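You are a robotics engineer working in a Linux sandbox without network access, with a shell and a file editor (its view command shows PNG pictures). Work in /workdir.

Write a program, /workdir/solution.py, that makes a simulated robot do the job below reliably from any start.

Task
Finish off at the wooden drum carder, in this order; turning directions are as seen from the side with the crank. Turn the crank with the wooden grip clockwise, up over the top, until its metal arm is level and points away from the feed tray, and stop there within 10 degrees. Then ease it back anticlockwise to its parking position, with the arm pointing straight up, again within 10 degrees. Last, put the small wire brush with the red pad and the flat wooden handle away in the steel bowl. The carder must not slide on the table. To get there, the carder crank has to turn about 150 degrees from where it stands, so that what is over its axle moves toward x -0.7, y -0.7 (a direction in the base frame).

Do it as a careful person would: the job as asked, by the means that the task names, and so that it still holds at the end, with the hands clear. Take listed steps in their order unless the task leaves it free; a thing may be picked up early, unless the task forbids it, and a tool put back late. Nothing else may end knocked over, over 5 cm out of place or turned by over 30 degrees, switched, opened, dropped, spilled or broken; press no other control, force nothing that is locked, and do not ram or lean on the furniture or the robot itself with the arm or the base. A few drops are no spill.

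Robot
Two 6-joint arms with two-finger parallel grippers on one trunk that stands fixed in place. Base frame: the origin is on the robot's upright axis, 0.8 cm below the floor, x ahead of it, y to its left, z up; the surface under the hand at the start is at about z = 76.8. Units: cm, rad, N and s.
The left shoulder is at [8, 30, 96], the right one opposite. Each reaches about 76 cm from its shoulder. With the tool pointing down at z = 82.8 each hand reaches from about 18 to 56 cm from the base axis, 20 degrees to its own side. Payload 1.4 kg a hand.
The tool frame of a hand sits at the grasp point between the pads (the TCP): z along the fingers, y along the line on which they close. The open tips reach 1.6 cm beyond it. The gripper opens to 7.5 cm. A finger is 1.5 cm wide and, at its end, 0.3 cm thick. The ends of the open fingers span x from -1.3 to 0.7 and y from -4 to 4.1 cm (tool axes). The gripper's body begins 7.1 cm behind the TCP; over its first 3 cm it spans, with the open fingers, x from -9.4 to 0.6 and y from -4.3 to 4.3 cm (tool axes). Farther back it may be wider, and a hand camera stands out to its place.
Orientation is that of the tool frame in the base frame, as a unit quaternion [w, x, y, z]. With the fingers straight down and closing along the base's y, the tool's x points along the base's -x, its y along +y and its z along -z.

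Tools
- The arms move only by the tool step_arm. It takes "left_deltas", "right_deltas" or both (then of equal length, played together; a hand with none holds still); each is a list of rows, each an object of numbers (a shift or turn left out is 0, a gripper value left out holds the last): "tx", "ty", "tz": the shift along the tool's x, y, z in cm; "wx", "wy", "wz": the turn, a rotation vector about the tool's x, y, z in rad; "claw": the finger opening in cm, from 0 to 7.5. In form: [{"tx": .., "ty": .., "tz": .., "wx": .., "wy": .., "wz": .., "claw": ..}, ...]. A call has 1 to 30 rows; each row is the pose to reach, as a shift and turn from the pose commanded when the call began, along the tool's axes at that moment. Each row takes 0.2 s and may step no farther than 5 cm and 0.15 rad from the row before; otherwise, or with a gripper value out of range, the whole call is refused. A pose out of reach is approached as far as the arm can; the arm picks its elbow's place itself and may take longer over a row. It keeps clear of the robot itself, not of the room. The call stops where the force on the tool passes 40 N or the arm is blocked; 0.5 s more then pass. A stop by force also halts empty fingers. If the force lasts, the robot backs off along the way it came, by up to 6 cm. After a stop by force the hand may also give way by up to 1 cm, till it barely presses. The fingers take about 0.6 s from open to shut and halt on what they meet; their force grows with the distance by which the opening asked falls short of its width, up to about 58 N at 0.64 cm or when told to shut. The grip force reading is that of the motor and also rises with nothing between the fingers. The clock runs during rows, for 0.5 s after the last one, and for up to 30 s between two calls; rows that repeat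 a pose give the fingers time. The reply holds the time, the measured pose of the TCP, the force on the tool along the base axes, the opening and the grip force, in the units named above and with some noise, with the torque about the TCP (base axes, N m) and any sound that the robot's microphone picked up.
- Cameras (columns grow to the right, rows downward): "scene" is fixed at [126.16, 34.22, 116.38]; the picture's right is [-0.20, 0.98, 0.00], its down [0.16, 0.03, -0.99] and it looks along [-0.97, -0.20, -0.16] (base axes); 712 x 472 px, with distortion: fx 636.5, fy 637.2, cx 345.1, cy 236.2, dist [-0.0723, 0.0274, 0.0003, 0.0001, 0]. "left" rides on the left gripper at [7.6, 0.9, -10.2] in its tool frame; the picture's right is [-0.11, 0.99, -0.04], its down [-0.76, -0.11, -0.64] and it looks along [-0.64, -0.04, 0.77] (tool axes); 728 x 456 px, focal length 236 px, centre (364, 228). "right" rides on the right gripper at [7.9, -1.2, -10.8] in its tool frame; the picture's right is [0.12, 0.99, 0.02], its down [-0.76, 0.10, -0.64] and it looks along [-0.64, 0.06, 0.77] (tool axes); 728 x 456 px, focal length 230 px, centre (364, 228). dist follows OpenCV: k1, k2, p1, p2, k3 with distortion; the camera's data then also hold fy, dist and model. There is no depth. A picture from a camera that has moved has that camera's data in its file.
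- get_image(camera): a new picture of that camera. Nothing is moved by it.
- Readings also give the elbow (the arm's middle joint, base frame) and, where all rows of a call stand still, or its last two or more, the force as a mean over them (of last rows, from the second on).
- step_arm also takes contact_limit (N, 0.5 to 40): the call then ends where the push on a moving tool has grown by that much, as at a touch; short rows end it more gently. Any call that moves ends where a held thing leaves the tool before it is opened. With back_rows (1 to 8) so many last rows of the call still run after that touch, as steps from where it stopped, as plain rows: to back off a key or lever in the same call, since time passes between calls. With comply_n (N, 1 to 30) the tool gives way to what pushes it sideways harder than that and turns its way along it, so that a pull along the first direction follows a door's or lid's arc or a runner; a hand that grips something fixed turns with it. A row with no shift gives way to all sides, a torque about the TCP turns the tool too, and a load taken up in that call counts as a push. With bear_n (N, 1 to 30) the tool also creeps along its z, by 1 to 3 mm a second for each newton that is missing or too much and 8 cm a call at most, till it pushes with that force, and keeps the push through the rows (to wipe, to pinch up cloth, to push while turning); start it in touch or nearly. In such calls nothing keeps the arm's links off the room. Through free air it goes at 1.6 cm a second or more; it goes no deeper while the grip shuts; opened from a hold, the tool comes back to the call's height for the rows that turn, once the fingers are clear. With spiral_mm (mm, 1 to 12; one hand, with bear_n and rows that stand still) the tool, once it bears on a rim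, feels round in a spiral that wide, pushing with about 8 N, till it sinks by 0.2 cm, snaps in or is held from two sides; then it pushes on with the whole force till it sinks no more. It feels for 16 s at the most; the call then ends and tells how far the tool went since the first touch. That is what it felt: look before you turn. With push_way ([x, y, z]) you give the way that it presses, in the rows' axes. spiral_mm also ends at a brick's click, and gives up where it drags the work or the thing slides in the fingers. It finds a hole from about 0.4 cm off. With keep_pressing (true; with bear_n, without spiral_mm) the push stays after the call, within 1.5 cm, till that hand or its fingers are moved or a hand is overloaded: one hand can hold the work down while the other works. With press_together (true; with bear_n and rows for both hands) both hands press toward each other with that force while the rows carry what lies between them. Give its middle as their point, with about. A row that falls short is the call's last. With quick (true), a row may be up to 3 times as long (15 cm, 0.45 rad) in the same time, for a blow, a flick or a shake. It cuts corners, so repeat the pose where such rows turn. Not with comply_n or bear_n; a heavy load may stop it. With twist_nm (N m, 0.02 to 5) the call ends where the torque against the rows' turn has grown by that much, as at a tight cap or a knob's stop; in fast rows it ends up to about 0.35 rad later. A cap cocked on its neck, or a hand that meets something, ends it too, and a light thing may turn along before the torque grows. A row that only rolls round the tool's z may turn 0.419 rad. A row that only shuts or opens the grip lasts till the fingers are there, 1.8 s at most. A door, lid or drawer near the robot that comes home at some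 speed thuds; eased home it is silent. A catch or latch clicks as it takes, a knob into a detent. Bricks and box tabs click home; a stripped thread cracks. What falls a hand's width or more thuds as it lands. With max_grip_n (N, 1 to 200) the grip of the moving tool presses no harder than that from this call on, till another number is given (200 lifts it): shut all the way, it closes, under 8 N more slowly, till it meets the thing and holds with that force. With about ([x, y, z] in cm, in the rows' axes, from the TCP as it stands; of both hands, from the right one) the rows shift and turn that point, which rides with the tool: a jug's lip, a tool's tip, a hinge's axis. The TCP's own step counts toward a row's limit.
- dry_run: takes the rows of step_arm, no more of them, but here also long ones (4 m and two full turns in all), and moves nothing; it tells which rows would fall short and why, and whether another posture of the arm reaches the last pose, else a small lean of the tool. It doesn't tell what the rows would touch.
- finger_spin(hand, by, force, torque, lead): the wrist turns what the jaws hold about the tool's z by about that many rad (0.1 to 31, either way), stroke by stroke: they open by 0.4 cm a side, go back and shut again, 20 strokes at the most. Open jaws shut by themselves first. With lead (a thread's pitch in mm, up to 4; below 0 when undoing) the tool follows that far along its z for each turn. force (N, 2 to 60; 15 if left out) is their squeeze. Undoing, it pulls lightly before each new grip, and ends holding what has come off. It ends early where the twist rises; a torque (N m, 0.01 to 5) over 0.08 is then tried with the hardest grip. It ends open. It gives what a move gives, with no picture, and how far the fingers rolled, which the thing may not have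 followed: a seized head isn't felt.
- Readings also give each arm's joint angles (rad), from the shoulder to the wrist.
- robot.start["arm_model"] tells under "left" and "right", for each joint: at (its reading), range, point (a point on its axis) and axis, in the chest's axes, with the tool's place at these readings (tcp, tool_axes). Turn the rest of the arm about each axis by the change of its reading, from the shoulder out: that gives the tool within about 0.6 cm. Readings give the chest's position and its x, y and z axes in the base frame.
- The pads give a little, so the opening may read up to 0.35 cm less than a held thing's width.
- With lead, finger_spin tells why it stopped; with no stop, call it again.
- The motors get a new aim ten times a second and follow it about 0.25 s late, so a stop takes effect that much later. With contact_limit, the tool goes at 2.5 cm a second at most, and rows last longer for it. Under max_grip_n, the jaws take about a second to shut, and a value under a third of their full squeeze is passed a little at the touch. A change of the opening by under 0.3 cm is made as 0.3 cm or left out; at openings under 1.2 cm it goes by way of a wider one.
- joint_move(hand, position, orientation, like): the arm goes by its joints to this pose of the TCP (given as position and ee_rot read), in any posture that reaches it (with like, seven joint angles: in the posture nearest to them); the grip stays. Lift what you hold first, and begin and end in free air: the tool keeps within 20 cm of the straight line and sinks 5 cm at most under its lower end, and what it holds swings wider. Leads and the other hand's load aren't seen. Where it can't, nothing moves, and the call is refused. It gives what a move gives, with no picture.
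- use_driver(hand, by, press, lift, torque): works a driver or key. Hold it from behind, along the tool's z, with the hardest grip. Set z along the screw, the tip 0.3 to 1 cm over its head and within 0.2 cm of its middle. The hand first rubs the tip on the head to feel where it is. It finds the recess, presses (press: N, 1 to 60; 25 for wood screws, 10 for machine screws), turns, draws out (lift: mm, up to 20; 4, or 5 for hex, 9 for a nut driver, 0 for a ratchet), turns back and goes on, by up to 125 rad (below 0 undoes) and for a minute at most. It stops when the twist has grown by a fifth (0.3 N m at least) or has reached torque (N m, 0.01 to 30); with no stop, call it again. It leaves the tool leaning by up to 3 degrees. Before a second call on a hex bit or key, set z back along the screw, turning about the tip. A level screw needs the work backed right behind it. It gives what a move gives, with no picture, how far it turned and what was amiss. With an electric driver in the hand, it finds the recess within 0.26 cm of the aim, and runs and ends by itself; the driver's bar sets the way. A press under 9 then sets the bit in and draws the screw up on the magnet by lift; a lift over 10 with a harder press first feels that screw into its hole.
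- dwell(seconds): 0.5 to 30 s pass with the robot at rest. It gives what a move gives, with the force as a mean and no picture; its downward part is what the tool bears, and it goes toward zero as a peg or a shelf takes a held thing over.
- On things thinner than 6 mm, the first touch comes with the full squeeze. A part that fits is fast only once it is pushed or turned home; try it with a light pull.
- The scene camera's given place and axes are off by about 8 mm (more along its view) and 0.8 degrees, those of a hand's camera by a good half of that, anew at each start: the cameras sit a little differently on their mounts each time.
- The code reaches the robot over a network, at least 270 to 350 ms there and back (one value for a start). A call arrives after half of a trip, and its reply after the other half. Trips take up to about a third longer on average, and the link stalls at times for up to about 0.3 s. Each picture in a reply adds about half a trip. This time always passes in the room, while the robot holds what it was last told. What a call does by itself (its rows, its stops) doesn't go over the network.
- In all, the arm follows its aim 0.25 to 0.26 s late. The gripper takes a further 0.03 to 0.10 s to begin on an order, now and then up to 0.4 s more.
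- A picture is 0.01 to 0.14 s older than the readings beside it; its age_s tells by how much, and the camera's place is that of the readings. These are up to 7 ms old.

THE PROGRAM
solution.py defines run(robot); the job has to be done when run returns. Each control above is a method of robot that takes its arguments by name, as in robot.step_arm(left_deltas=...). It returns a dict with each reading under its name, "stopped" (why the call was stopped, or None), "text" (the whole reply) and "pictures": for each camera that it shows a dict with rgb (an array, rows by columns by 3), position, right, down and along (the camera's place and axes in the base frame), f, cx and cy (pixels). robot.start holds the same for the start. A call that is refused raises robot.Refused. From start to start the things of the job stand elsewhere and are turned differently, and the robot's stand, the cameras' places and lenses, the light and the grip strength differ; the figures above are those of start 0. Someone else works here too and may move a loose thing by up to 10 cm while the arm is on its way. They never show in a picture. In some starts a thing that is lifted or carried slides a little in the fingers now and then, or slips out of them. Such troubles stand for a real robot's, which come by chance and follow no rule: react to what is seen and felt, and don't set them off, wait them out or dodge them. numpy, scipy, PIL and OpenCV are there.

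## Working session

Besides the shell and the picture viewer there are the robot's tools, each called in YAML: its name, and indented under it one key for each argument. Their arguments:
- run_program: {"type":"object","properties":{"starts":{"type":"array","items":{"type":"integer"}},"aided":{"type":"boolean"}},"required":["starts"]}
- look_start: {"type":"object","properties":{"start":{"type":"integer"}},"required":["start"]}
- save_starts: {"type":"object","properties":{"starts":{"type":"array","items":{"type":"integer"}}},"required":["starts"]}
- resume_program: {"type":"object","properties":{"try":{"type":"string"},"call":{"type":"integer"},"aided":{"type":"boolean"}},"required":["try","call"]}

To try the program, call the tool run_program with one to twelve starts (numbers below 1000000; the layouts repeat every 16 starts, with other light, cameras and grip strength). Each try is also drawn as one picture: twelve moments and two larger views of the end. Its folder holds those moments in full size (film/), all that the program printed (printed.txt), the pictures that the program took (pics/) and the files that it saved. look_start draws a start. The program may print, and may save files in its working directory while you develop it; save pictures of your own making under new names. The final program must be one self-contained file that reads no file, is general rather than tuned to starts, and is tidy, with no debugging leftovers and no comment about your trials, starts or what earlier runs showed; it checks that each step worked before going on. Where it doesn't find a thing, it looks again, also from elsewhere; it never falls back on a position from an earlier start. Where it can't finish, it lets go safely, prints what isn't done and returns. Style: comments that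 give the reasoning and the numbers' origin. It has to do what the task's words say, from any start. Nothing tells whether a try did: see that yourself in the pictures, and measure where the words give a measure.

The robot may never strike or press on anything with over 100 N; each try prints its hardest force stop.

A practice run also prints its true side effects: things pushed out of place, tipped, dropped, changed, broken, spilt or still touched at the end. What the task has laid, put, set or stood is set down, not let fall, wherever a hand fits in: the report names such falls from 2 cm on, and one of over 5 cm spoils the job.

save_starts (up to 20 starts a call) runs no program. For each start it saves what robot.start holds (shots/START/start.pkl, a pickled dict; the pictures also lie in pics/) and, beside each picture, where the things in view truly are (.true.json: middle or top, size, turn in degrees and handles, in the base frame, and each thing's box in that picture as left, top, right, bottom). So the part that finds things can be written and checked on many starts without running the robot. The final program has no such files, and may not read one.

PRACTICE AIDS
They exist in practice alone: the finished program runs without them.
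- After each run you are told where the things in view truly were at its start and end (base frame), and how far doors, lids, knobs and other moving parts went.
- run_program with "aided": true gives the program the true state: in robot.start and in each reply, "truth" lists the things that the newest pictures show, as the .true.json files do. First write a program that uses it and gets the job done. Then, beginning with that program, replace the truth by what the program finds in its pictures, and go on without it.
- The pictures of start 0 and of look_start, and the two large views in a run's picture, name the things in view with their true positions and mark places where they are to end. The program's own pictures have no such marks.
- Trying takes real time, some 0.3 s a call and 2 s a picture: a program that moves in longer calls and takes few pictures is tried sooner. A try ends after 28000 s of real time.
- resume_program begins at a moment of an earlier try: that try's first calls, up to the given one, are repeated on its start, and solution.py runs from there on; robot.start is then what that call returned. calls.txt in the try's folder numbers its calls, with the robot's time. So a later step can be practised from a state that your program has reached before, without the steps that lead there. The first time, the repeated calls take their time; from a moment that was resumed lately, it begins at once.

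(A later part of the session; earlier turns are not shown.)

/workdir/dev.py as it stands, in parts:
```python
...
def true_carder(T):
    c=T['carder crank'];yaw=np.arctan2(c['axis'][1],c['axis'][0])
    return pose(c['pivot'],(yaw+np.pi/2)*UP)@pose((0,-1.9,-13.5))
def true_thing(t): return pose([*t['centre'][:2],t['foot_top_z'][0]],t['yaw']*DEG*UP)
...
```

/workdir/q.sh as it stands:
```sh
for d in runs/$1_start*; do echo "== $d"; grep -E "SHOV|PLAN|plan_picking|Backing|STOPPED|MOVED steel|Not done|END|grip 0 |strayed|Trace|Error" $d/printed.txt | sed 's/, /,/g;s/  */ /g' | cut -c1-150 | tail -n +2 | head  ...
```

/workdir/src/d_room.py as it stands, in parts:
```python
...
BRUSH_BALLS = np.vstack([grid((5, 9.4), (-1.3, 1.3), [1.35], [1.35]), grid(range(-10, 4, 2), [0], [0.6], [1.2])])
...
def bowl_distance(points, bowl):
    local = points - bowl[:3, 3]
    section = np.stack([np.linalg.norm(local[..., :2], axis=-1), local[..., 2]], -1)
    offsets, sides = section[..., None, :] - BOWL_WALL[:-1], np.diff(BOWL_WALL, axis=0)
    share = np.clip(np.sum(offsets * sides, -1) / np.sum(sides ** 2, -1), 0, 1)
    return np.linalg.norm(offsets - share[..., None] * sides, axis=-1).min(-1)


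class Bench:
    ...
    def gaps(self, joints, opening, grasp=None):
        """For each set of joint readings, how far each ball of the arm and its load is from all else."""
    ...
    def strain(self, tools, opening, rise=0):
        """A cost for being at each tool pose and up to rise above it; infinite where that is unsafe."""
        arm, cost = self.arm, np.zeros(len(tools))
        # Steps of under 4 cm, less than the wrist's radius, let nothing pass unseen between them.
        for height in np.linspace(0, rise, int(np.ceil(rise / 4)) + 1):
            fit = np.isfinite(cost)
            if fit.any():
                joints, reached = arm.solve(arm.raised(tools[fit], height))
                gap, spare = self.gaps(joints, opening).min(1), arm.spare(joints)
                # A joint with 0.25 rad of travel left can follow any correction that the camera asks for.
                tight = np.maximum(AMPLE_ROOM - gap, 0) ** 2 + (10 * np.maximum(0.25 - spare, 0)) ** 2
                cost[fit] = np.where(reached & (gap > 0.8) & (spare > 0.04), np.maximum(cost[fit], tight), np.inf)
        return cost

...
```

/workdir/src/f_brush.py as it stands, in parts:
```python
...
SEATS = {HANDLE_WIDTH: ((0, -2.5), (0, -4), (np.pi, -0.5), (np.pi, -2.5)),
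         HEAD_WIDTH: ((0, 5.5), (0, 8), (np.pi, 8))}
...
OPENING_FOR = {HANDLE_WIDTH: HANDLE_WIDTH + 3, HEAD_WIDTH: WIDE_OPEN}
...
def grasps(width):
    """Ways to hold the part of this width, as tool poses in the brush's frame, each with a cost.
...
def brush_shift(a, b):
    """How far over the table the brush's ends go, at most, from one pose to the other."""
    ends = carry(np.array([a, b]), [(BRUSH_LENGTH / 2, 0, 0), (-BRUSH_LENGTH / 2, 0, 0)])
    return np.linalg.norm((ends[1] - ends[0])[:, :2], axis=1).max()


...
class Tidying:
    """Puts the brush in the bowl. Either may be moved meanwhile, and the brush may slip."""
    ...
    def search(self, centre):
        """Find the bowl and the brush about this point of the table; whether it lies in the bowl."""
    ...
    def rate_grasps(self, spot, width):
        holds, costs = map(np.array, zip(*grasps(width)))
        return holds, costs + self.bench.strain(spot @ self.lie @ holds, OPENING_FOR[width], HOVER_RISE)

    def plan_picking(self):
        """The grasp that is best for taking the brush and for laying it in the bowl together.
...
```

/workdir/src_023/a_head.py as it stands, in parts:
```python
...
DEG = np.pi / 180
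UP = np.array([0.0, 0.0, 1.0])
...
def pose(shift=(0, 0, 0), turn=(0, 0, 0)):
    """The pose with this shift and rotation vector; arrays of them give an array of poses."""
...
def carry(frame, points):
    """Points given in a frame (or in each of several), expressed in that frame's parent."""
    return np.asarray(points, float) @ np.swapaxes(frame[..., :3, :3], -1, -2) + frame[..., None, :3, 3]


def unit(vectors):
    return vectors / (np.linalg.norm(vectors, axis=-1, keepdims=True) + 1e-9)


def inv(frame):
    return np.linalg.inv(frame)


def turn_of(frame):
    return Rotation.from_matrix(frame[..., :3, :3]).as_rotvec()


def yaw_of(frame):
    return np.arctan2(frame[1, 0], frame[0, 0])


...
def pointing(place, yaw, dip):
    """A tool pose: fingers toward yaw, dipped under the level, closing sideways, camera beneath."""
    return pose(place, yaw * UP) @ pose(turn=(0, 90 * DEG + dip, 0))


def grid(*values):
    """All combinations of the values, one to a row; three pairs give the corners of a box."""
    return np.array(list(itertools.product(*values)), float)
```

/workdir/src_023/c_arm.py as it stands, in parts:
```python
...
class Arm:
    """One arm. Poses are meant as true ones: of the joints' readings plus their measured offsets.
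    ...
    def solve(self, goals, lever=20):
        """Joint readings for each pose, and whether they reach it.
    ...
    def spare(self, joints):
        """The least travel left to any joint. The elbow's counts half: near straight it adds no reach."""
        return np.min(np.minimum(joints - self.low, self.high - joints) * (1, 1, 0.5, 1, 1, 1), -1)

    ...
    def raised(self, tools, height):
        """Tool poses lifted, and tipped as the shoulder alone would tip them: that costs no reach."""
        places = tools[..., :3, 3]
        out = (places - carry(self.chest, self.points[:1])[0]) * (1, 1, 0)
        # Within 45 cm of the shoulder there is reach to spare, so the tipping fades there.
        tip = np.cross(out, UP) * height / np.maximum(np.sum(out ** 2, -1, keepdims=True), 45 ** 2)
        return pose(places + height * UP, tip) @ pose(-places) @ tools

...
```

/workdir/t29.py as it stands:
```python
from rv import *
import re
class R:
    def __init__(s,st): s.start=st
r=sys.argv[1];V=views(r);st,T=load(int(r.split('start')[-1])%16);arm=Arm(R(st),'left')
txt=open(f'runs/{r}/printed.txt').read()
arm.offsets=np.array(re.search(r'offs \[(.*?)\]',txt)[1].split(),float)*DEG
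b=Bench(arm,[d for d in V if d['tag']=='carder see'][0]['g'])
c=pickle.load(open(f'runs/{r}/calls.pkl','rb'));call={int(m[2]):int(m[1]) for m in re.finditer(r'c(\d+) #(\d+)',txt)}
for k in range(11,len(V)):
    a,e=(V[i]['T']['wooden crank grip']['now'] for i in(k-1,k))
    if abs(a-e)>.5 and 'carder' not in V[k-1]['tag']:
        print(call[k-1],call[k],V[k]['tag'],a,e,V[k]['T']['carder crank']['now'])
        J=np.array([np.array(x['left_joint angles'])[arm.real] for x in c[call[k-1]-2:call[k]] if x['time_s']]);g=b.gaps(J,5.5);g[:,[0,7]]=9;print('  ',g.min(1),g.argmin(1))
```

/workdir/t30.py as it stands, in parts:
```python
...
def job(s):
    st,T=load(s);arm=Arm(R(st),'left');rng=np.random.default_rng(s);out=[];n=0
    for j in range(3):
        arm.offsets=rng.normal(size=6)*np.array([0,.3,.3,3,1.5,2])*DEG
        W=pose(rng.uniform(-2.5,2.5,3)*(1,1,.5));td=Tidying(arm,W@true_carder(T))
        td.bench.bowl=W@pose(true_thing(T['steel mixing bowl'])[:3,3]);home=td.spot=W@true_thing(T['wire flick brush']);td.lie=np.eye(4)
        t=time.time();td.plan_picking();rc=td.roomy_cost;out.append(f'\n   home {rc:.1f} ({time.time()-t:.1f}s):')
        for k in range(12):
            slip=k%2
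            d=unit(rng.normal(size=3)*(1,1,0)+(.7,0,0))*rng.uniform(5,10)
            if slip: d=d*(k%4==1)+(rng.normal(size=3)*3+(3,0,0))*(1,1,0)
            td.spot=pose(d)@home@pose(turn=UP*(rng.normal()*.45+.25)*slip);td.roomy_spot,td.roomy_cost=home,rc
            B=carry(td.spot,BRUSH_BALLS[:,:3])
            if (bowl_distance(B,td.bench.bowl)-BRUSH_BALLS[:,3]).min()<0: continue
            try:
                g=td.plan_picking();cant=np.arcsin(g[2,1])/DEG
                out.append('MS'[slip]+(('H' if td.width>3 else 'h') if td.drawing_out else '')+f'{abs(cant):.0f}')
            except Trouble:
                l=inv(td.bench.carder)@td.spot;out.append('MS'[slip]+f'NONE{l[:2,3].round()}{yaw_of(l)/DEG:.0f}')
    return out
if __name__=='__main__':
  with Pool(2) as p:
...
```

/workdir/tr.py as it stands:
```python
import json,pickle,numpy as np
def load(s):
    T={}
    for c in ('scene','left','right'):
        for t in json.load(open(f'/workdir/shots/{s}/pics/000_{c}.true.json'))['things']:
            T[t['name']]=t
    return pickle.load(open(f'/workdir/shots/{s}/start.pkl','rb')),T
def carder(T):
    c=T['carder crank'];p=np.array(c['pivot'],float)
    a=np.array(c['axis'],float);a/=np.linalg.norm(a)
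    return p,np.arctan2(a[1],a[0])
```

run_program:
  starts: [96,64,82,72,69,77]
  aided: true

```text
start 96: the program ran to its end; ended at 329 s after 188 calls; force stops 0; side effects: none; picture: runs/024_start96/film.png
truly, at the start (base frame, cm): carder crank middle [66.7, -0.7, 91.6], turned to -100.0 degrees (shut 0.0, open 360.0); wire flick brush middle [42.2, 8.6, 78.1], turned -148.0 degrees; steel mixing bowl middle [58.2, 26.3, 81.5], turned -148.0 degrees; doffer pin middle [33.0, -39.5, 77.7], turned 10.0 degrees; white packing brush middle [55.0, -29.8, 79.6], turned -60.0 degrees; flat screwdriver middle [26.7, -55.5, 78.4], turned 4.0 degrees; wooden crank grip middle [66.0, 6.9, 94.5], turned to -0.0 degrees (shut 0.0, open 360.0); carding drum middle [75.6, -11.8, 90.3], turned to -100.0 degrees (shut 0.0, open 360.0)
truly, at the end (base frame, cm): carder crank middle [65.1, -2.4, 92.9], turned to -38.3 degrees (shut 0.0, open 360.0); wire flick brush middle [59.3, 31.0, 84.7], turned -106.0 degrees; steel mixing bowl middle [58.2, 26.3, 81.5], turned -149.0 degrees; wooden crank grip middle [60.9, 1.4, 98.8], turned to -64.6 degrees (shut 0.0, open 360.0); doffer pin middle [33.0, -39.5, 77.7], turned 10.0 degrees; flat screwdriver middle [26.7, -55.5, 78.4], turned 4.0 degrees; sponge middle [5.0, -76.0, 92.2]; carding drum middle [75.6, -11.8, 90.4], turned to -38.3 degrees (shut 0.0, open 360.0); white packing brush middle [55.0, -29.8, 79.6], turned -60.0 degrees; drum carder middle [85.7, -2.2, 88.6], turned -133.0 degrees; small carding roller middle [89.0, -3.3, 91.4], turned to 10.3 degrees (shut 0.0, open 360.0)
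truly, parts that move: carder crank turns from 0 (shut) to 360 (open) degrees: -100 at the start, -100 to 48.6 on the way, -38.3 at the end; wooden crank grip turns from 0 (shut) to 360 (open) degrees: -0 at the start, -149.3 to -0 on the way, -64.6 at the end; carding drum turns from 0 (shut) to 360 (open) degrees: -100 at the start, -100 to 48.6 on the way, -38.3 at the end; small carding roller turns from 0 (shut) to 360 (open) degrees: 26.8 at the start, -13 to 26.8 on the way, 10.3 at the end; kitchen scale tare button slides from 0 (shut) to 2 (open) mm: -0 at the start, -0 to -0 on the way, -0 at the end

start 64: the program ran to its end; ended at 441 s after 252 calls; force stops 0; side effects: none; picture: runs/024_start64/film.png
truly, at the start (base frame, cm): carder crank middle [66.7, -0.7, 91.6], turned to -100.0 degrees (shut 0.0, open 360.0); wire flick brush middle [42.2, 8.6, 78.1], turned -148.0 degrees; steel mixing bowl middle [58.2, 26.3, 81.5], turned -148.0 degrees; doffer pin middle [33.0, -39.5, 77.7], turned 10.0 degrees; white packing brush middle [55.0, -29.8, 79.6], turned -60.0 degrees; flat screwdriver middle [26.7, -55.5, 78.4], turned 4.0 degrees; wooden crank grip middle [66.0, 6.9, 94.5], turned to -0.0 degrees (shut 0.0, open 360.0); carding drum middle [75.6, -11.8, 90.3], turned to -100.0 degrees (shut 0.0, open 360.0)
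truly, at the end (base frame, cm): carder crank middle [65.1, -2.4, 92.9], turned to -37.9 degrees (shut 0.0, open 360.0); wire flick brush middle [59.6, 30.9, 84.5], turned -106.0 degrees; steel mixing bowl middle [58.4, 26.5, 81.5], turned -146.0 degrees; wooden crank grip middle [60.8, 1.3, 98.8], turned to -63.9 degrees (shut 0.0, open 360.0); doffer pin middle [33.0, -39.5, 77.7], turned 10.0 degrees; flat screwdriver middle [26.7, -55.5, 78.4], turned 4.0 degrees; carding drum middle [75.6, -11.8, 90.4], turned to -37.9 degrees (shut 0.0, open 360.0); sponge middle [5.0, -76.0, 92.2]; white packing brush middle [55.0, -29.8, 79.6], turned -60.0 degrees; drum carder middle [85.7, -2.2, 88.6], turned -133.0 degrees; small carding roller middle [89.0, -3.3, 91.4], turned to 10.2 degrees (shut 0.0, open 360.0)
truly, parts that move: carder crank turns from 0 (shut) to 360 (open) degrees: -100 at the start, -100 to 50.6 on the way, -37.9 at the end; wooden crank grip turns from 0 (shut) to 360 (open) degrees: -0 at the start, -150.6 to -0 on the way, -63.9 at the end; carding drum turns from 0 (shut) to 360 (open) degrees: -100 at the start, -100 to 50.6 on the way, -37.9 at the end; kitchen scale tare button slides from 0 (shut) to 2 (open) mm: -0 at the start, -0 to -0 on the way, -0 at the end; small carding roller turns from 0 (shut) to 360 (open) degrees: 26.8 at the start, -13.6 to 26.8 on the way, 10.2 at the end

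start 82: the program ran to its end; ended at 332 s after 181 calls; force stops 0; side effects: none; picture: runs/024_start82/film.png
truly, at the start (base frame, cm): carder crank middle [67.7, -11.3, 90.7], turned to -100.0 degrees (shut 0.0, open 360.0); wire flick brush middle [43.0, 1.4, 77.3], turned -119.0 degrees; steel mixing bowl middle [60.6, 14.6, 80.6], turned -155.0 degrees; doffer pin middle [38.7, -45.4, 76.8], turned 0.0 degrees; white packing brush middle [54.3, -38.6, 78.7], turned -70.0 degrees; carding drum middle [75.5, -23.2, 89.4], turned to -100.0 degrees (shut 0.0, open 360.0); wooden crank grip middle [67.8, -3.6, 93.7], turned to -0.0 degrees (shut 0.0, open 360.0); flat screwdriver middle [15.2, -62.2, 77.6], turned -117.0 degrees
truly, at the end (base frame, cm): carder crank middle [66.0, -12.8, 92.0], turned to -38.9 degrees (shut 0.0, open 360.0); wire flick brush middle [60.5, 10.0, 83.7], turned 88.0 degrees; steel mixing bowl middle [60.7, 14.6, 80.6], turned -157.0 degrees; wooden crank grip middle [62.2, -8.6, 97.9], turned to -63.6 degrees (shut 0.0, open 360.0); doffer pin middle [38.7, -45.4, 76.8], turned 0.0 degrees; flat screwdriver middle [15.2, -62.2, 77.6], turned -117.0 degrees; white packing brush middle [54.3, -38.6, 78.7], turned -70.0 degrees; carding drum middle [75.5, -23.2, 89.5], turned to -38.9 degrees (shut 0.0, open 360.0); drum carder middle [86.5, -14.6, 87.7], turned -138.0 degrees; sponge middle [-0.8, -80.5, 91.4]; small carding roller middle [89.7, -16.0, 90.5], turned to 10.4 degrees (shut 0.0, open 360.0)
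truly, parts that move: carder crank turns from 0 (shut) to 360 (open) degrees: -100 at the start, -100 to 48.7 on the way, -38.9 at the end; carding drum turns from 0 (shut) to 360 (open) degrees: -100 at the start, -100 to 48.7 on the way, -38.9 at the end; wooden crank grip turns from 0 (shut) to 360 (open) degrees: -0 at the start, -149.3 to -0 on the way, -63.6 at the end; small carding roller turns from 0 (shut) to 360 (open) degrees: 26.8 at the start, -13.1 to 26.8 on the way, 10.4 at the end

start 72: the program ran to its end; ended at 278 s after 149 calls; force stops 0; side effects: none; picture: runs/024_start72/film.png
truly, at the start (base frame, cm): carder crank middle [58.2, -26.5, 90.5], turned to -100.0 degrees (shut 0.0, open 360.0); wire flick brush middle [34.4, -14.0, 77.1], turned -136.0 degrees; steel mixing bowl middle [51.6, 1.0, 80.4], turned -149.0 degrees; wooden crank grip middle [58.6, -18.8, 93.5], turned to -0.0 degrees (shut 0.0, open 360.0); carding drum middle [65.5, -38.7, 89.2], turned to -100.0 degrees (shut 0.0, open 360.0); white packing brush middle [42.8, -52.4, 78.5], turned -42.0 degrees; doffer pin middle [20.7, -57.2, 76.7], turned -55.0 degrees; drum carder middle [76.8, -30.6, 87.5], turned -141.0 degrees; idler pulley middle [66.9, -55.5, 89.2], turned to 95.9 degrees (shut 0.0, open 360.0); small carding roller middle [80.0, -32.1, 90.3], turned to 26.8 degrees (shut 0.0, open 360.0)
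truly, at the end (base frame, cm): carder crank middle [56.4, -27.9, 91.8], turned to -38.6 degrees (shut 0.0, open 360.0); wire flick brush middle [50.7, -3.6, 83.5], turned 76.0 degrees; steel mixing bowl middle [51.7, 1.0, 80.4], turned -150.0 degrees; wooden crank grip middle [52.7, -23.6, 97.7], turned to -62.6 degrees (shut 0.0, open 360.0); doffer pin middle [20.7, -57.2, 76.7], turned -55.0 degrees; white packing brush middle [42.8, -52.4, 78.5], turned -42.0 degrees; carding drum middle [65.4, -38.7, 89.3], turned to -38.6 degrees (shut 0.0, open 360.0); flat screwdriver middle [4.9, -72.4, 77.3], turned -87.0 degrees; drum carder middle [76.8, -30.6, 87.5], turned -141.0 degrees; small carding roller middle [80.0, -32.1, 90.3], turned to 10.3 degrees (shut 0.0, open 360.0)
truly, parts that move: carder crank turns from 0 (shut) to 360 (open) degrees: -100 at the start, -100 to 49.5 on the way, -38.6 at the end; wooden crank grip turns from 0 (shut) to 360 (open) degrees: -0 at the start, -149.5 to -0 on the way, -62.6 at the end; carding drum turns from 0 (shut) to 360 (open) degrees: -100 at the start, -100 to 49.5 on the way, -38.6 at the end; idler pulley turns from 0 (shut) to 360 (open) degrees: 95.9 at the start, -47.5 to 95.9 on the way, 37 at the end; small carding roller turns from 0 (shut) to 360 (open) degrees: 26.8 at the start, -13.3 to 26.8 on the way, 10.3 at the end

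start 69: the program ran to its end; ended at 271 s after 149 calls; force stops 0; side effects: none; picture: runs/024_start69/film.png
truly, at the start (base frame, cm): carder crank middle [56.5, -21.4, 90.6], turned to -100.0 degrees (shut 0.0, open 360.0); wire flick brush middle [33.1, -9.3, 77.1], turned -137.0 degrees; steel mixing bowl middle [51.8, 5.2, 80.5], turned -154.0 degrees; white packing brush middle [39.9, -47.7, 78.5], turned -49.0 degrees; carding drum middle [63.8, -33.6, 89.3], turned to -100.0 degrees (shut 0.0, open 360.0); wooden crank grip middle [56.9, -13.8, 93.5], turned to -0.0 degrees (shut 0.0, open 360.0); idler pulley middle [65.2, -50.4, 89.3], turned to 95.9 degrees (shut 0.0, open 360.0); drum carder middle [75.1, -25.5, 87.5], turned -141.0 degrees; small carding roller middle [78.3, -27.0, 90.3], turned to 26.8 degrees (shut 0.0, open 360.0)
truly, at the end (base frame, cm): carder crank middle [54.7, -22.9, 91.9], turned to -39.0 degrees (shut 0.0, open 360.0); wire flick brush middle [53.9, 9.3, 83.5], turned -120.0 degrees; steel mixing bowl middle [51.6, 5.3, 80.5], turned -149.0 degrees; wooden crank grip middle [51.1, -18.5, 97.8], turned to -63.4 degrees (shut 0.0, open 360.0); doffer pin middle [27.7, -61.5, 76.6], turned -32.0 degrees; white packing brush middle [39.9, -47.7, 78.5], turned -49.0 degrees; flat screwdriver middle [9.9, -62.3, 77.3], turned -107.0 degrees; carding drum middle [63.7, -33.6, 89.4], turned to -39.0 degrees (shut 0.0, open 360.0); idler pulley middle [65.2, -50.4, 89.3], turned to 37.4 degrees (shut 0.0, open 360.0); drum carder middle [75.1, -25.5, 87.5], turned -141.0 degrees
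truly, parts that move: carder crank turns from 0 (shut) to 360 (open) degrees: -100 at the start, -100.7 to 49.8 on the way, -39 at the end; carding drum turns from 0 (shut) to 360 (open) degrees: -100 at the start, -100.7 to 49.8 on the way, -39 at the end; wooden crank grip turns from 0 (shut) to 360 (open) degrees: -0 at the start, -150.3 to -0 on the way, -63.4 at the end; idler pulley turns from 0 (shut) to 360 (open) degrees: 95.9 at the start, -47.8 to 96.6 on the way, 37.4 at the end; small carding roller turns from 0 (shut) to 360 (open) degrees: 26.8 at the start, -13.4 to 27 on the way, 10.5 at the end

start 77: the program ran to its end; ended at 318 s after 187 calls; force stops 0; side effects: none; picture: runs/024_start77/film.png
truly, at the start (base frame, cm): carder crank middle [61.6, -9.0, 91.7], turned to -100.0 degrees (shut 0.0, open 360.0); wire flick brush middle [36.6, -1.0, 78.2], turned -146.0 degrees; steel mixing bowl middle [52.1, 15.6, 81.6], turned -137.0 degrees; doffer pin middle [35.9, -52.5, 77.7], turned -92.0 degrees; white packing brush middle [50.8, -39.0, 79.7], turned -65.0 degrees; carding drum middle [71.3, -19.4, 90.4], turned to -100.0 degrees (shut 0.0, open 360.0); wooden crank grip middle [60.3, -1.5, 94.6], turned to -0.0 degrees (shut 0.0, open 360.0); flat screwdriver middle [23.4, -62.6, 78.4], turned -74.0 degrees; idler pulley middle [76.2, -35.6, 90.4], turned to 95.9 degrees (shut 0.0, open 360.0)
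truly, at the end (base frame, cm): carder crank middle [60.1, -10.9, 93.0], turned to -37.9 degrees (shut 0.0, open 360.0); wire flick brush middle [54.6, 19.6, 84.7], turned -122.0 degrees; steel mixing bowl middle [52.1, 15.5, 81.6], turned -135.0 degrees; wooden crank grip middle [55.6, -7.5, 98.9], turned to -63.6 degrees (shut 0.0, open 360.0); doffer pin middle [35.9, -52.5, 77.7], turned -92.0 degrees; flat screwdriver middle [23.4, -62.6, 78.4], turned -74.0 degrees; white packing brush middle [50.8, -39.0, 79.7], turned -65.0 degrees; carding drum middle [71.2, -19.5, 90.5], turned to -37.9 degrees (shut 0.0, open 360.0); drum carder middle [80.6, -9.2, 88.7], turned -129.0 degrees; small carding roller middle [84.0, -9.9, 91.4], turned to 10.2 degrees (shut 0.0, open 360.0)
truly, parts that move: carder crank turns from 0 (shut) to 360 (open) degrees: -100 at the start, -100 to 48.8 on the way, -37.9 at the end; carding drum turns from 0 (shut) to 360 (open) degrees: -100 at the start, -100 to 48.8 on the way, -37.9 at the end; wooden crank grip turns from 0 (shut) to 360 (open) degrees: -0 at the start, -148.5 to -0 on the way, -63.6 at the end; idler pulley turns from 0 (shut) to 360 (open) degrees: 95.9 at the start, -46.9 to 95.9 on the way, 36.4 at the end; small carding roller turns from 0 (shut) to 360 (open) degrees: 26.8 at the start, -13.1 to 26.8 on the way, 10.2 at the end
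```

```bash
cd /workdir && export OMP_NUM_THREADS=1 && sh q.sh 024
```

```text
== runs/024_start64
c62 plan_picking [-2.6 0. 1.7][180. -8. 180.]
SHOVING 5.3 [ 8.6 -0.2 1.6][ 1. 10. -174.]
c81 grip 0 -> 5.15 TRUE [42.2,8.6,78.2] -148.0 0
SHOVED 23.2 TRUE [53.8,8.3,78.1] -162.0 0 TRUE [58.2,26.3,81.5] -148.0 0 -2.1
c99 plan_picking [ 8.6 -0.2 1.6][ 1. 10. -174.]
PLAN 5.3 True 2.9
c118 grip 0 -> 5.15 TRUE [53.8,8.5,78.2] -162.0 0
c136 plan_picking [-2.6 0. 1.7][180. -8. 180.]
PLAN 2.5 False 2.9
c156 grip 0 -> 2.33 TRUE [43.8,7.8,78.2] -149.0 0
c159 STOPPED stopped in row 12 (left hand): the held thing left the tool; the commanded pose is now the measured one TRUE [52.3,10.0,78.1] -157.0 0
Backing off: the left arm was stopped (stopped in row 12 (left hand): the held thing left the tool; the commanded pose is now the measured one).
c163 plan_picking [ 8.6 -0. 1.6][ -0. 10. 180.]
PLAN 5.3 True 2.9
c183 grip 0 -> 5.14 TRUE [52.5,9.7,78.2] -155.0 0
c202 plan_picking [-2.6 0. 1.7][180. -8. 180.]
PLAN 2.5 False 2.7
c222 grip 0 -> 2.33 TRUE [43.1,8.2,78.2] -148.0 0
END [440.5,252] TRUE [59.6,30.9,84.5] -106.0 36 TRUE [58.4,26.5,81.5] -146.0 0
== runs/024_start69
c62 plan_picking [-2.6 0. 1.7][180. -8. 180.]
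SHOVING 5.3 [ 4.3 -0.2 1.2][172. 34. 165.]
c80 grip 0 -> 5.13 TRUE [33.7,-10.0,77.1] -137.0 0
SHOVED 22.2 TRUE [42.3,-17.5,77.1] -114.0 0 TRUE [51.8,5.2,80.5] -154.0 0 -1.0
c98 plan_picking [-2.4 -0.5 1.6][ -2. -8. -162.]
PLAN 2.5 False 1.2
c117 grip 0 -> 2.43 TRUE [42.1,-17.6,77.3] -114.0 3
END [270.2,149] TRUE [53.9,9.3,83.5] -120.0 36 TRUE [51.6,5.3,80.5] -149.0 0
== runs/024_start72
c60 plan_picking [-2.8 -0.2 1.7][180. 0. 174.]
SHOVING 5.3 [ 4.7 -0.4 1.4][174. 19. 161.]
SHOVING 2.5 [-4.8 -0.4 1.4][174. 19. 161.]
c82 grip 0 -> 2.36 TRUE [30.6,-20.8,77.4] -137.0 8
SHOVED 25.7 TRUE [42.9,-17.4,77.1] -139.0 0 TRUE [51.6,1.0,80.4] -149.0 0 -1.4
c98 plan_picking [-2.6 -0.5 1.6][-178. -8. 162.]
PLAN 2.5 False 3.6
c115 grip 0 -> 2.32 TRUE [43.0,-17.5,77.5] -140.0 11
END [277.8,149] TRUE [50.7,-3.6,83.5] 76.0 36 TRUE [51.7,1.0,80.4] -150.0 0
== runs/024_start77
c61 plan_picking [-2.8 0. 1.7][180. 0. 180.]
SHOVING 5.3 [5.2 0. 1.7][180. 0. 180.]
c80 grip 0 -> 5.1 TRUE [36.7,-1.1,78.3] -145.0 0
SHOVED 21.8 TRUE [47.6,-0.7,78.2] -158.0 0 TRUE [52.1,15.6,81.6] -137.0 0 -2.1
c99 plan_picking [5.4 0. 1.7][180. -8. 180.]
PLAN 5.3 True 1.3
c119 grip 0 -> 5.1 TRUE [47.7,-0.8,78.2] -158.0 0
c137 plan_picking [-2.6 0. 1.7][180. -8. 180.]
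PLAN 2.5 False 1.3
c157 grip 0 -> 2.33 TRUE [37.4,-1.1,78.2] -147.0 0
END [317.4,187] TRUE [54.6,19.6,84.7] -122.0 37 TRUE [52.1,15.5,81.6] -135.0 0
== runs/024_start82
c63 plan_picking [-2.8 -0.2 1.7][180. 0. 174.]
SHOVING 5.3 [ 7.7 -0.3 1.7][-180. 0. 168.]
c81 grip 0 -> 4.79 TRUE [43.2,1.2,77.6] -119.0 6
SHOVED 24.4 TRUE [50.7,8.1,77.3] -93.0 0 TRUE [60.6,14.6,80.6] -155.0 0 -1.1
c97 plan_picking [ 7.7 -0.3 1.7][-180. 0. 168.]
PLAN 5.3 True 4.1
c115 grip 0 -> 5.17 TRUE [50.6,8.2,77.3] -94.0 0
c126 plan_picking [-2.8 0. 1.7][180. 0. 180.]
PLAN 2.5 False 4.1
c146 grip 0 -> 2.35 TRUE [44.1,1.3,77.3] -120.0 0
END [331.6,181] TRUE [60.5,10.0,83.7] 88.0 36 TRUE [60.7,14.6,80.6] -157.0 0
== runs/024_start96
c63 plan_picking [-2.6 0. 1.7][180. -8. 180.]
SHOVING 5.3 [ 8.3 -0. 1.7][ -0. 0. 180.]
SHOVING 5.3 [ 8.6 -0. 1.6][ -0. 10. 180.]
c88 grip 0 -> 5.13 TRUE [51.3,8.6,78.2] -145.0 0
SHOVED 22.8 TRUE [49.1,11.2,78.1] -173.0 0 TRUE [58.2,26.3,81.5] -148.0 0 -1.7
c107 plan_picking [ 8.3 -0. 1.7][ -0. 0. 180.]
PLAN 5.3 True 2.2
c127 grip 0 -> 5.13 TRUE [49.2,11.0,78.2] -172.0 0
c138 plan_picking [-2.6 0. 1.7][180. -8. 180.]
PLAN 2.5 False 2.2
c158 grip 0 -> 2.32 TRUE [42.3,9.0,78.2] -148.0 0
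END [327.9,188] TRUE [59.3,31.0,84.7] -106.0 37 TRUE [58.2,26.3,81.5] -149.0 0
```

```bash
cd /workdir && export OMP_NUM_THREADS=1 && cat > t31.py <<'E'
from dev import *
from multiprocessing import Pool
class R:
    def __init__(s,st): s.start=st
def job(s):
    st,T=load(s);arm=Arm(R(st),'left');rng=np.random.default_rng(s+50);out=[];n=0
    for j in range(2):
        arm.offsets=rng.normal(size=6)*np.array([0,.3,.3,3,1.5,2])*DEG
        W=pose(rng.uniform(-2.5,2.5,3)*(1,1,.5));td=Tidying(arm,W@true_carder(T))
        td.bench.bowl=W@pose(true_thing(T['steel mixing bowl'])[:3,3]);home=td.spot=W@true_thing(T['wire flick brush']);td.lie=np.eye(4)
        td.plan_picking();rc=td.roomy_cost
        for k in range(24):
            d=unit(rng.normal(size=3)*(1,1,0)+(.7,0,0))*rng.uniform(5,10)*(k%2)+(rng.normal(size=3)*3+(5,0,0))*(1,1,0)
            td.spot=pose(d)@home@pose(turn=UP*(rng.normal()*.6+.25));td.roomy_spot,td.roomy_cost=home,rc
            B=carry(td.spot,BRUSH_BALLS[:,:3])
            if (bowl_distance(B,td.bench.bowl)-BRUSH_BALLS[:,3]).min()<0 or carry(inv(td.bench.carder),B)[:,1].min()<1.3: continue
            n+=1
            try: td.plan_picking()
            except Trouble:
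                l=inv(td.bench.carder)@td.spot;t=f'\n   {l[:2,3].round()}{yaw_of(l)/DEG:.0f}'
                old=dict(SEATS)
                for w,seats in [(2.5,old[2.5]),(5.3,old[5.3]),(2.5,((0,-8),)),(2.5,((np.pi,-8),)),(2.5,((np.pi,1.5),)),(5.3,((np.pi,5),))]:
                    SEATS[w]=seats;a=td.rate_grasps(td.spot,w)[1];b=td.rate_grasps(home,w)[1];c=td.rate_grasps(pose(home[:3,3],turn_of(td.spot)),w)[1]
                    t+=f' | {a.min():.0f},{np.maximum(a,b).min():.0f},{np.maximum(a,c).min():.0f}'
                SEATS.update(old);out.append(t.replace('inf','-'))
    return n,out
if __name__=='__main__':
  with Pool(2) as p:
    for s,(n,o) in enumerate(p.map(job,range(16))): print(s,n,' '.join(o))
E
time python3 t31.py
```

```text
0 44 
   [ 3. 21.]-91 | -,-,- | 6,-,6 | -,-,- | -,-,- | -,-,- | -,-,-
1 39 
   [ 5. 13.]156 | -,-,- | 3,-,- | -,-,- | -,-,- | -,-,- | -,-,- 
   [-5. 10.]-148 | -,-,- | -,-,- | -,-,- | -,-,- | -,-,- | -,-,- 
   [ 7. 23.]121 | -,-,- | -,-,- | -,-,- | -,-,- | -,-,- | -,-,- 
   [ 6. 18.]123 | -,-,- | -,-,- | -,-,- | -,-,- | -,-,- | -,-,- 
   [ 6. 33.]179 | -,-,- | 1,-,- | -,-,- | -,-,- | 6,-,- | 7,-,-
2 36 
   [-0. 17.]-136 | -,-,- | -,-,- | -,-,- | -,-,- | -,-,- | -,-,- 
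   [-1. 17.]-129 | -,-,- | -,-,- | -,-,- | -,-,- | -,-,- | -,-,-
3 38 
   [ 3. 22.]-115 | -,-,- | -,-,- | -,-,- | -,-,- | -,-,- | -,-,-
4 41 
   [ 2. 11.]-126 | -,-,- | -,-,- | -,-,- | -,-,- | -,-,- | -,-,-
5 38 
   [ 6. 27.]-122 | -,-,- | -,-,- | -,-,- | -,-,- | -,-,- | -,-,- 
   [ 3. 14.]-122 | -,-,- | -,-,- | -,-,- | -,-,- | -,-,- | -,-,- 
   [ 4. 26.]-127 | -,-,- | 7,-,7 | -,-,- | -,-,- | -,-,- | -,-,- 
   [-3. 11.]-135 | -,-,- | -,-,- | -,-,- | -,-,- | -,-,- | -,-,- 
   [ 3. 14.]-155 | -,-,- | -,-,- | -,-,- | -,-,- | -,-,- | -,-,-
6 37 
   [ 2. 22.]-114 | -,-,- | -,-,- | -,-,- | -,-,- | -,-,- | -,-,-
7 37 
   [ 1. 19.]-128 | -,-,- | -,-,- | -,-,- | -,-,- | -,-,- | -,-,-
8 38 
   [ 1. 20.]179 | -,-,- | 7,-,- | -,-,- | -,-,- | 13,-,- | 11,-,- 
   [-4. 11.]-143 | -,-,- | -,-,- | -,-,- | -,-,- | -,-,- | -,-,- 
   [ 0. 22.]139 | 7,-,- | 5,-,- | -,-,- | -,-,- | 5,-,- | 5,-,- 
   [ 1. 18.]-124 | -,-,- | -,-,- | -,-,- | -,-,- | -,-,- | -,-,-
9 41 
   [ 7. 10.]-161 | -,-,- | -,-,- | -,-,- | -,-,- | -,-,- | -,-,-
10 44 
   [ 3. 12.]-144 | -,-,- | -,-,- | -,-,- | -,-,- | -,-,- | -,-,- 
   [ 0. 13.]155 | -,-,- | 2,-,- | -,-,- | -,-,- | 11,-,- | 6,-,- 
   [-1. 12.]146 | -,-,- | 4,-,- | -,-,- | -,-,- | -,-,- | 4,-,-
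11 39 
12 44 
   [-0. 15.]-138 | 6,-,6 | -,-,- | -,-,- | -,-,- | -,-,- | -,-,-
13 43 
   [ 6. 19.]116 | -,-,- | -,-,- | -,-,- | -,-,- | -,-,- | -,-,- 
   [ 6. 20.]106 | -,-,- | -,-,- | -,-,- | -,-,- | -,-,- | -,-,-
14 38 
   [ 6. 25.]133 | -,-,- | 4,-,- | -,-,- | -,-,- | -,-,- | 9,12,- 
   [ 6. 30.]93 | -,-,- | 5,-,5 | -,-,- | -,-,- | -,-,- | -,-,-
15 40 
   [ 2. 20.]-82 | -,-,- | -,-,- | 5,-,7 | -,-,- | -,-,- | -,-,- 
   [-1. 10.]178 | -,-,- | 10,-,10 | -,-,- | -,-,- | -,-,- | -,-,- 
   [-1. 11.]-140 | -,-,- | -,-,- | -,-,- | -,-,- | -,-,- | -,-,-
real	4m34.542s
user	8m45.564s
sys	0m0.583s
```

```bash
cd /workdir && export OMP_NUM_THREADS=1 && cat > t32.py <<'E'
from dev import *
import re
n=0
for f in sorted(glob.glob('runs/0[12]*/printed.txt')):
    if int(f[5:8])<11: continue
    L=[l for l in open(f).read().split('\n') if l];s=int(f.split('start')[1].split('/')[0]);n+=1
    for i,l in enumerate(L):
        if l.startswith('Backing off') and ('left the tool' in l or 'slipped' in l):
            st,T=load(s%16);C=true_carder(T)
            nxt=[m for m in L[i:i+14] if ' search s24' in m or 'search s3 ' in m]
            b=max(nxt,key=lambda m:float(re.search(r'q=(\S+)',m)[1])) if nxt else ''
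            v=re.findall(r'\[(.*?)\]',b)
            if not v: print(f[5:20],'?');continue
            p=np.array(v[0].split(),float);y=float(v[1].split()[0]);h=inv(C)@true_thing(T['wire flick brush'])
            print(f[5:-12],b.split()[2],b.split()[4],'home',h[:2,3].round(),round(yaw_of(h)/DEG)%360,'->',carry(inv(C),[p+(2,0,0)])[0,:2].round(),round(y-yaw_of(C)/DEG)%360)
print(n)
E
python3 t32.py
```

```text
012_start43 brush s24 home [-8. 26.] 184 -> [ 2. 23.] 230
014_start68 brush s24 home [-7. 26.] 181 -> [-0. 20.] 203
015_start78 brush s24 home [-7. 27.] 167 -> [-5. 24.] 168
016_start107/pr ?
016_start107/pr ?
016_start109/pr ?
017_start777769 ?
017_start777769 ?
023_start64 brush s24 home [-8. 26.] 165 -> [-3. 12.] 162
024_start64 brush s24 home [-8. 26.] 165 -> [ 0. 20.] 155
83
```

```bash
cd /workdir && export OMP_NUM_THREADS=1 && cat > t33.py <<'E'
from dev import *
from multiprocessing import Pool
class R:
    def __init__(s,st): s.start=st
CASES=[(0,3,21,-91),(1,5,13,156),(1,-5,10,-148),(1,7,23,121),(1,6,18,123),(1,6,33,179),(2,0,17,-136),(2,-1,17,-129),(3,3,22,-115),(4,2,11,-126),(5,6,27,-122),(5,3,14,-122),(5,4,26,-127),(5,-3,11,-135),(5,3,14,-155),(6,2,22,-114),(7,1,19,-128),(8,1,20,179),(8,-4,11,-143),(8,0,22,139),(8,1,18,-124),(9,7,10,-161),(10,3,12,-144),(10,0,13,155),(12,0,15,-138),(13,6,19,116),(14,6,25,133),(14,6,30,93),(15,2,20,-82),(15,-1,10,178)]
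def setup(c):
    s,x,y,a=c;st,T=load(s);arm=Arm(R(st),'left');td=Tidying(arm,true_carder(T))
    td.bench.bowl=pose(true_thing(T['steel mixing bowl'])[:3,3]);td.spot=true_thing(T['wire flick brush']);td.lie=np.eye(4);td.plan_picking()
    td.spot=td.bench.carder@pose((x,y,0),a*DEG*UP);return td
def job(c):
    td=setup(c);home=td.roomy_spot
    try: td.plan_picking();ok='grasp'
    except Trouble: ok='NONE '
    P=[]
    for x,y,nx,ny in [(x,s*w,0,-s) for s in(1,-1) for x,w in((9,2.65),(4.5,2.65),(0,1.25),(-4,1.25),(-9,1.25))]:
        p,n=np.array([x,y,0]),np.array([nx,ny,0]);r=x-2
        v=5/(1+(r/6)**2);after=td.spot@pose((2,0,0))@pose(v*n,UP*ny*r*v/36)@pose((-2,0,0))
        gain=brush_shift(td.spot,home)-brush_shift(after,home)
        B=carry(after,BRUSH_BALLS[:,:3])
        if gain<1.5 or (bowl_distance(B,td.bench.bowl)-BRUSH_BALLS[:,3]).min()<0: continue
        T=np.array([td.spot@pointing(p-2.5*n,yaw,dip)@pose((.3,0,-1.6)) for yaw,dip in grid(range(0,360,20),(100,90,75,60))*DEG])
        k=np.maximum(td.bench.strain(T,0,10),td.bench.strain(pose(7.5*td.spot[:3,:3]@n)@T,0,10))
        P.append(f'{x}:{gain:.0f}/{k.min():.0f}')
    return ok,P
if __name__=='__main__':
  with Pool(2) as p:
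    for c,o in zip(CASES,p.map(job,CASES)): print(c,o[0],' '.join(o[1]).replace('inf','-'))
E
time python3 t33.py
```

```text
(0, 3, 21, -91) NONE  9:5/- 4.5:5/- 0:2/- -9:2/-
(1, 5, 13, 156) NONE  0:4/- -4:4/- -9:3/- 9:2/2
(1, -5, 10, -148) NONE  9:5/- 4.5:6/- 0:2/- -9:2/-
(1, 7, 23, 121) NONE  9:5/2 4.5:5/- 0:2/-
(1, 6, 18, 123) NONE  
(1, 6, 33, 179) NONE  
(2, 0, 17, -136) NONE  9:6/- 4.5:7/- 0:2/- -9:2/-
(2, -1, 17, -129) NONE  9:6/- 4.5:6/- 0:2/-
(3, 3, 22, -115) NONE  4.5:7/- 0:2/-
(4, 2, 11, -126) NONE  9:5/- 4.5:6/- 0:2/- -9:2/-
(5, 6, 27, -122) NONE  9:5/- 4.5:7/- 0:2/-
(5, 3, 14, -122) NONE  9:6/- 4.5:6/- 0:2/-
(5, 4, 26, -127) NONE  4.5:6/- 0:2/-
(5, -3, 11, -135) NONE  9:5/- 4.5:6/- 0:2/- -9:2/-
(5, 3, 14, -155) NONE  9:5/- 4.5:6/- -9:2/-
(6, 2, 22, -114) NONE  9:6/- 4.5:7/2 0:2/-
(7, 1, 19, -128) NONE  4.5:7/- 0:2/2
(8, 1, 20, 179) grasp 
(8, -4, 11, -143) NONE  9:5/- 4.5:6/- 0:2/- -9:2/-
(8, 0, 22, 139) NONE  -9:2/- 9:2/0
(8, 1, 18, -124) NONE  4.5:7/- 0:2/-
(9, 7, 10, -161) NONE  4.5:4/-
(10, 3, 12, -144) NONE  9:6/- 4.5:7/- 0:2/- -9:2/-
(10, 0, 13, 155) grasp 0:5/- -4:5/- -9:4/- 9:3/0
(12, 0, 15, -138) NONE  9:6/- 4.5:7/- 0:2/- -9:2/-
(13, 6, 19, 116) NONE  9:3/- 4.5:3/- 0:2/-
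(14, 6, 25, 133) NONE  4.5:5/2 0:2/-
(14, 6, 30, 93) NONE  9:5/0 4.5:6/- 0:2/-
(15, 2, 20, -82) NONE  9:4/- 4.5:5/- 0:2/- -9:2/2
(15, -1, 10, 178) grasp 0:6/- -4:3/- -9:2/-
real	0m16.518s
user	0m30.177s
sys	0m0.107s
```

```bash
cd /workdir && export OMP_NUM_THREADS=1 && cat > t34.py <<'E'
from t33 import *
for c in [(2,-1,17,-129),(3,3,22,-115),(5,6,27,-122),(7,1,19,-128),(12,0,15,-138),(13,6,19,116)]:
    td=setup(c);arm=td.arm;print(c,'bowl',(inv(td.bench.carder)@td.bench.bowl)[:2,3].round(),'shoulder',carry(inv(td.bench.carder),[(8,30,96)])[0].round())
    for w in SEATS:
        H,_=map(np.array,zip(*grasps(w)));T=td.spot@H;G=[];ok=1
        for h in(0,3.3,6.7,10):
            J,r=arm.solve(arm.raised(T,h));g=td.bench.gaps(J,OPENING_FOR[w]);G.append(g);ok=ok*(r&(arm.spare(J)>.04))
        G=np.array(G);m=np.where(ok,G.min((0,2)),-9);k=m.argmax();P=list(itertools.product(SEATS[w],(-16,-8,0,10,20,35),range(-24,25,6)))
        print('  ',w,'reachable',ok.sum(),'of',len(H),'best',P[k],G[:,k].min(1),G[:,k].argmin(1))
print(arm.low,arm.high,arm.home)
E
python3 t34.py
```

```text
(2, -1, 17, -129) bowl [14. 26.] shoulder [-15.  73.  20.]
   2.5 reachable 27 of 216 best ((0, -2.5), 0, 24) [0.33 2.85 3.73 2.37] [17 23  3  3]
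   5.3 reachable 8 of 162 best ((0, 8), 20, 24) [0.63 3.02 3.48 1.35] [ 9 17  4  4]
(3, 3, 22, -115) bowl [15. 27.] shoulder [ 1. 68. 20.]
   2.5 reachable 88 of 216 best ((0, -2.5), -8, 18) [ 0.63  0.17 -0.12  1.93] [4 2 0 0]
   5.3 reachable 42 of 162 best ((0, 5.5), 20, 24) [0.2  0.04 1.3  1.53] [17 17  3  3]
(5, 6, 27, -122) bowl [15. 25.] shoulder [-3. 72. 20.]
   2.5 reachable 86 of 216 best ((0, -4), 20, -12) [-0.21  0.45  1.22  1.55] [14  8  9  7]
   5.3 reachable 46 of 162 best ((0, 8), 0, 24) [0.78 2.45 2.26 1.25] [8 2 0 3]
(7, 1, 19, -128) bowl [15. 26.] shoulder [-15.  72.  20.]
   2.5 reachable 41 of 216 best ((0, -4), -8, 24) [0.75 1.78 1.12 2.8 ] [8 2 0 3]
   5.3 reachable 13 of 162 best ((0, 5.5), 10, 24) [0.76 2.85 3.6  2.66] [ 9 17  3  4]
(12, 0, 15, -138) bowl [16. 26.] shoulder [-8. 71. 20.]
   2.5 reachable 41 of 216 best ((0, -4), 20, 12) [0.83 2.17 1.99 1.83] [16 23  3  3]
   5.3 reachable 11 of 162 best ((0, 8), 20, 24) [0.63 3.26 3.25 0.73] [ 9 17  4  4]
(13, 6, 19, 116) bowl [16. 25.] shoulder [-1. 68. 19.]
   2.5 reachable 46 of 216 best ((3.141592653589793, -0.5), 20, 24) [-0.72 -0.31 -0.29  0.09] [14  0  0  0]
   5.3 reachable 45 of 162 best ((3.141592653589793, 8), 35, -24) [0.23 0.63 0.45 2.16] [9 1 0 0]
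[-2.58 -1.54  0.4  -1.54  0.03 -2.06] [3.02 2.06 3.05 1.54 3.11 2.06] [-0.01  0.47  1.63  1.04  1.58 -0.  ]
```

```bash
cd /workdir && export OMP_NUM_THREADS=1 && cp -r src src_024 && python3 - <<'E'
p='src/d_room.py';s=open(p).read()
a=s.index('                cost[fit] = np.where(reached & (gap > 0.8)');b=s.index('        return cost',a)
s=s[:a]+'''                # With less room than the places' error the hand might graze something: a last resort.
                tight += 20 * (gap < 0.8)
                cost[fit] = np.where(reached & (gap > 0) & (spare > 0.04), np.maximum(cost[fit], tight), np.inf)
'''+s[b:]
open(p,'w').write(s)
E
cat > t35.py <<'E'
from t33 import *
def job(c):
    td=setup(c);t=time.time()
    try: g=td.plan_picking();return td.width,td.drawing_out,g[0,3].round(1),Rotation.from_matrix(g[:3,:3]).as_euler('ZYX',degrees=True).round(),round(time.time()-t)
    except Trouble: return 'NONE',[round(td.rate_grasps(td.spot,w)[1].min(),1) for w in SEATS],round(time.time()-t)
with Pool(2) as p:
    for c,o in zip(CASES,p.map(job,CASES)): print(c,*o)
E
python3 t35.py
```

```text
(0, 3, 21, -91) 2.5 False -3.7 [172.  34. 165.] 1
(1, 5, 13, 156) NONE [np.float64(inf), np.float64(2.9)] 0
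(1, -5, 10, -148) 5.3 True 4.3 [168.  33. 158.] 1
(1, 7, 23, 121) NONE [np.float64(inf), np.float64(28.8)] 0
(1, 6, 18, 123) NONE [np.float64(inf), np.float64(32.1)] 0
(1, 6, 33, 179) 5.3 True 5.4 [ 179.   -8. -174.] 0
(2, 0, 17, -136) 2.5 False -3.3 [176.  20. 167.] 1
(2, -1, 17, -129) 2.5 False -3.3 [178.  20. 174.] 0
(3, 3, 22, -115) 5.3 True 4.7 [172.  18. 155.] 0
(4, 2, 11, -126) 2.5 False -3.7 [180.  35. 180.] 1
(5, 6, 27, -122) NONE [np.float64(inf), np.float64(31.2)] 0
(5, 3, 14, -122) NONE [np.float64(inf), np.float64(inf)] 0
(5, 4, 26, -127) NONE [np.float64(inf), np.float64(6.6)] 0
(5, -3, 11, -135) 5.3 True 4.3 [164.  32. 151.] 0
(5, 3, 14, -155) 2.5 False -3.1 [176.   9. 156.] 0
(6, 2, 22, -114) 2.5 False -2.8 [-180.    0.  168.] 0
(7, 1, 19, -128) 2.5 False -2.8 [180.   0. 156.] 1
(8, 1, 20, 179) 2.5 False -2.6 [-178.   -8.  162.] 0
(8, -4, 11, -143) NONE [np.float64(inf), np.float64(inf)] 0
(8, 0, 22, 139) 2.5 True -1.3 [   4.   35. -173.] 1
(8, 1, 18, -124) NONE [np.float64(inf), np.float64(inf)] 0
(9, 7, 10, -161) NONE [np.float64(inf), np.float64(inf)] 0
(10, 3, 12, -144) 2.5 True -4.8 [178.  20. 174.] 0
(10, 0, 13, 155) 5.3 True 5.2 [-180.    0.  168.] 1
(12, 0, 15, -138) 2.5 False -3.7 [176.  35. 173.] 1
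(13, 6, 19, 116) NONE [np.float64(inf), np.float64(35.3)] 0
(14, 6, 25, 133) NONE [np.float64(inf), np.float64(4.4)] 0
(14, 6, 30, 93) NONE [np.float64(inf), np.float64(5.4)] 0
(15, 2, 20, -82) 2.5 False -3.3 [174.  19. 161.] 1
(15, -1, 10, 178) 5.3 True 8.8 [   6.   19. -161.] 0
```

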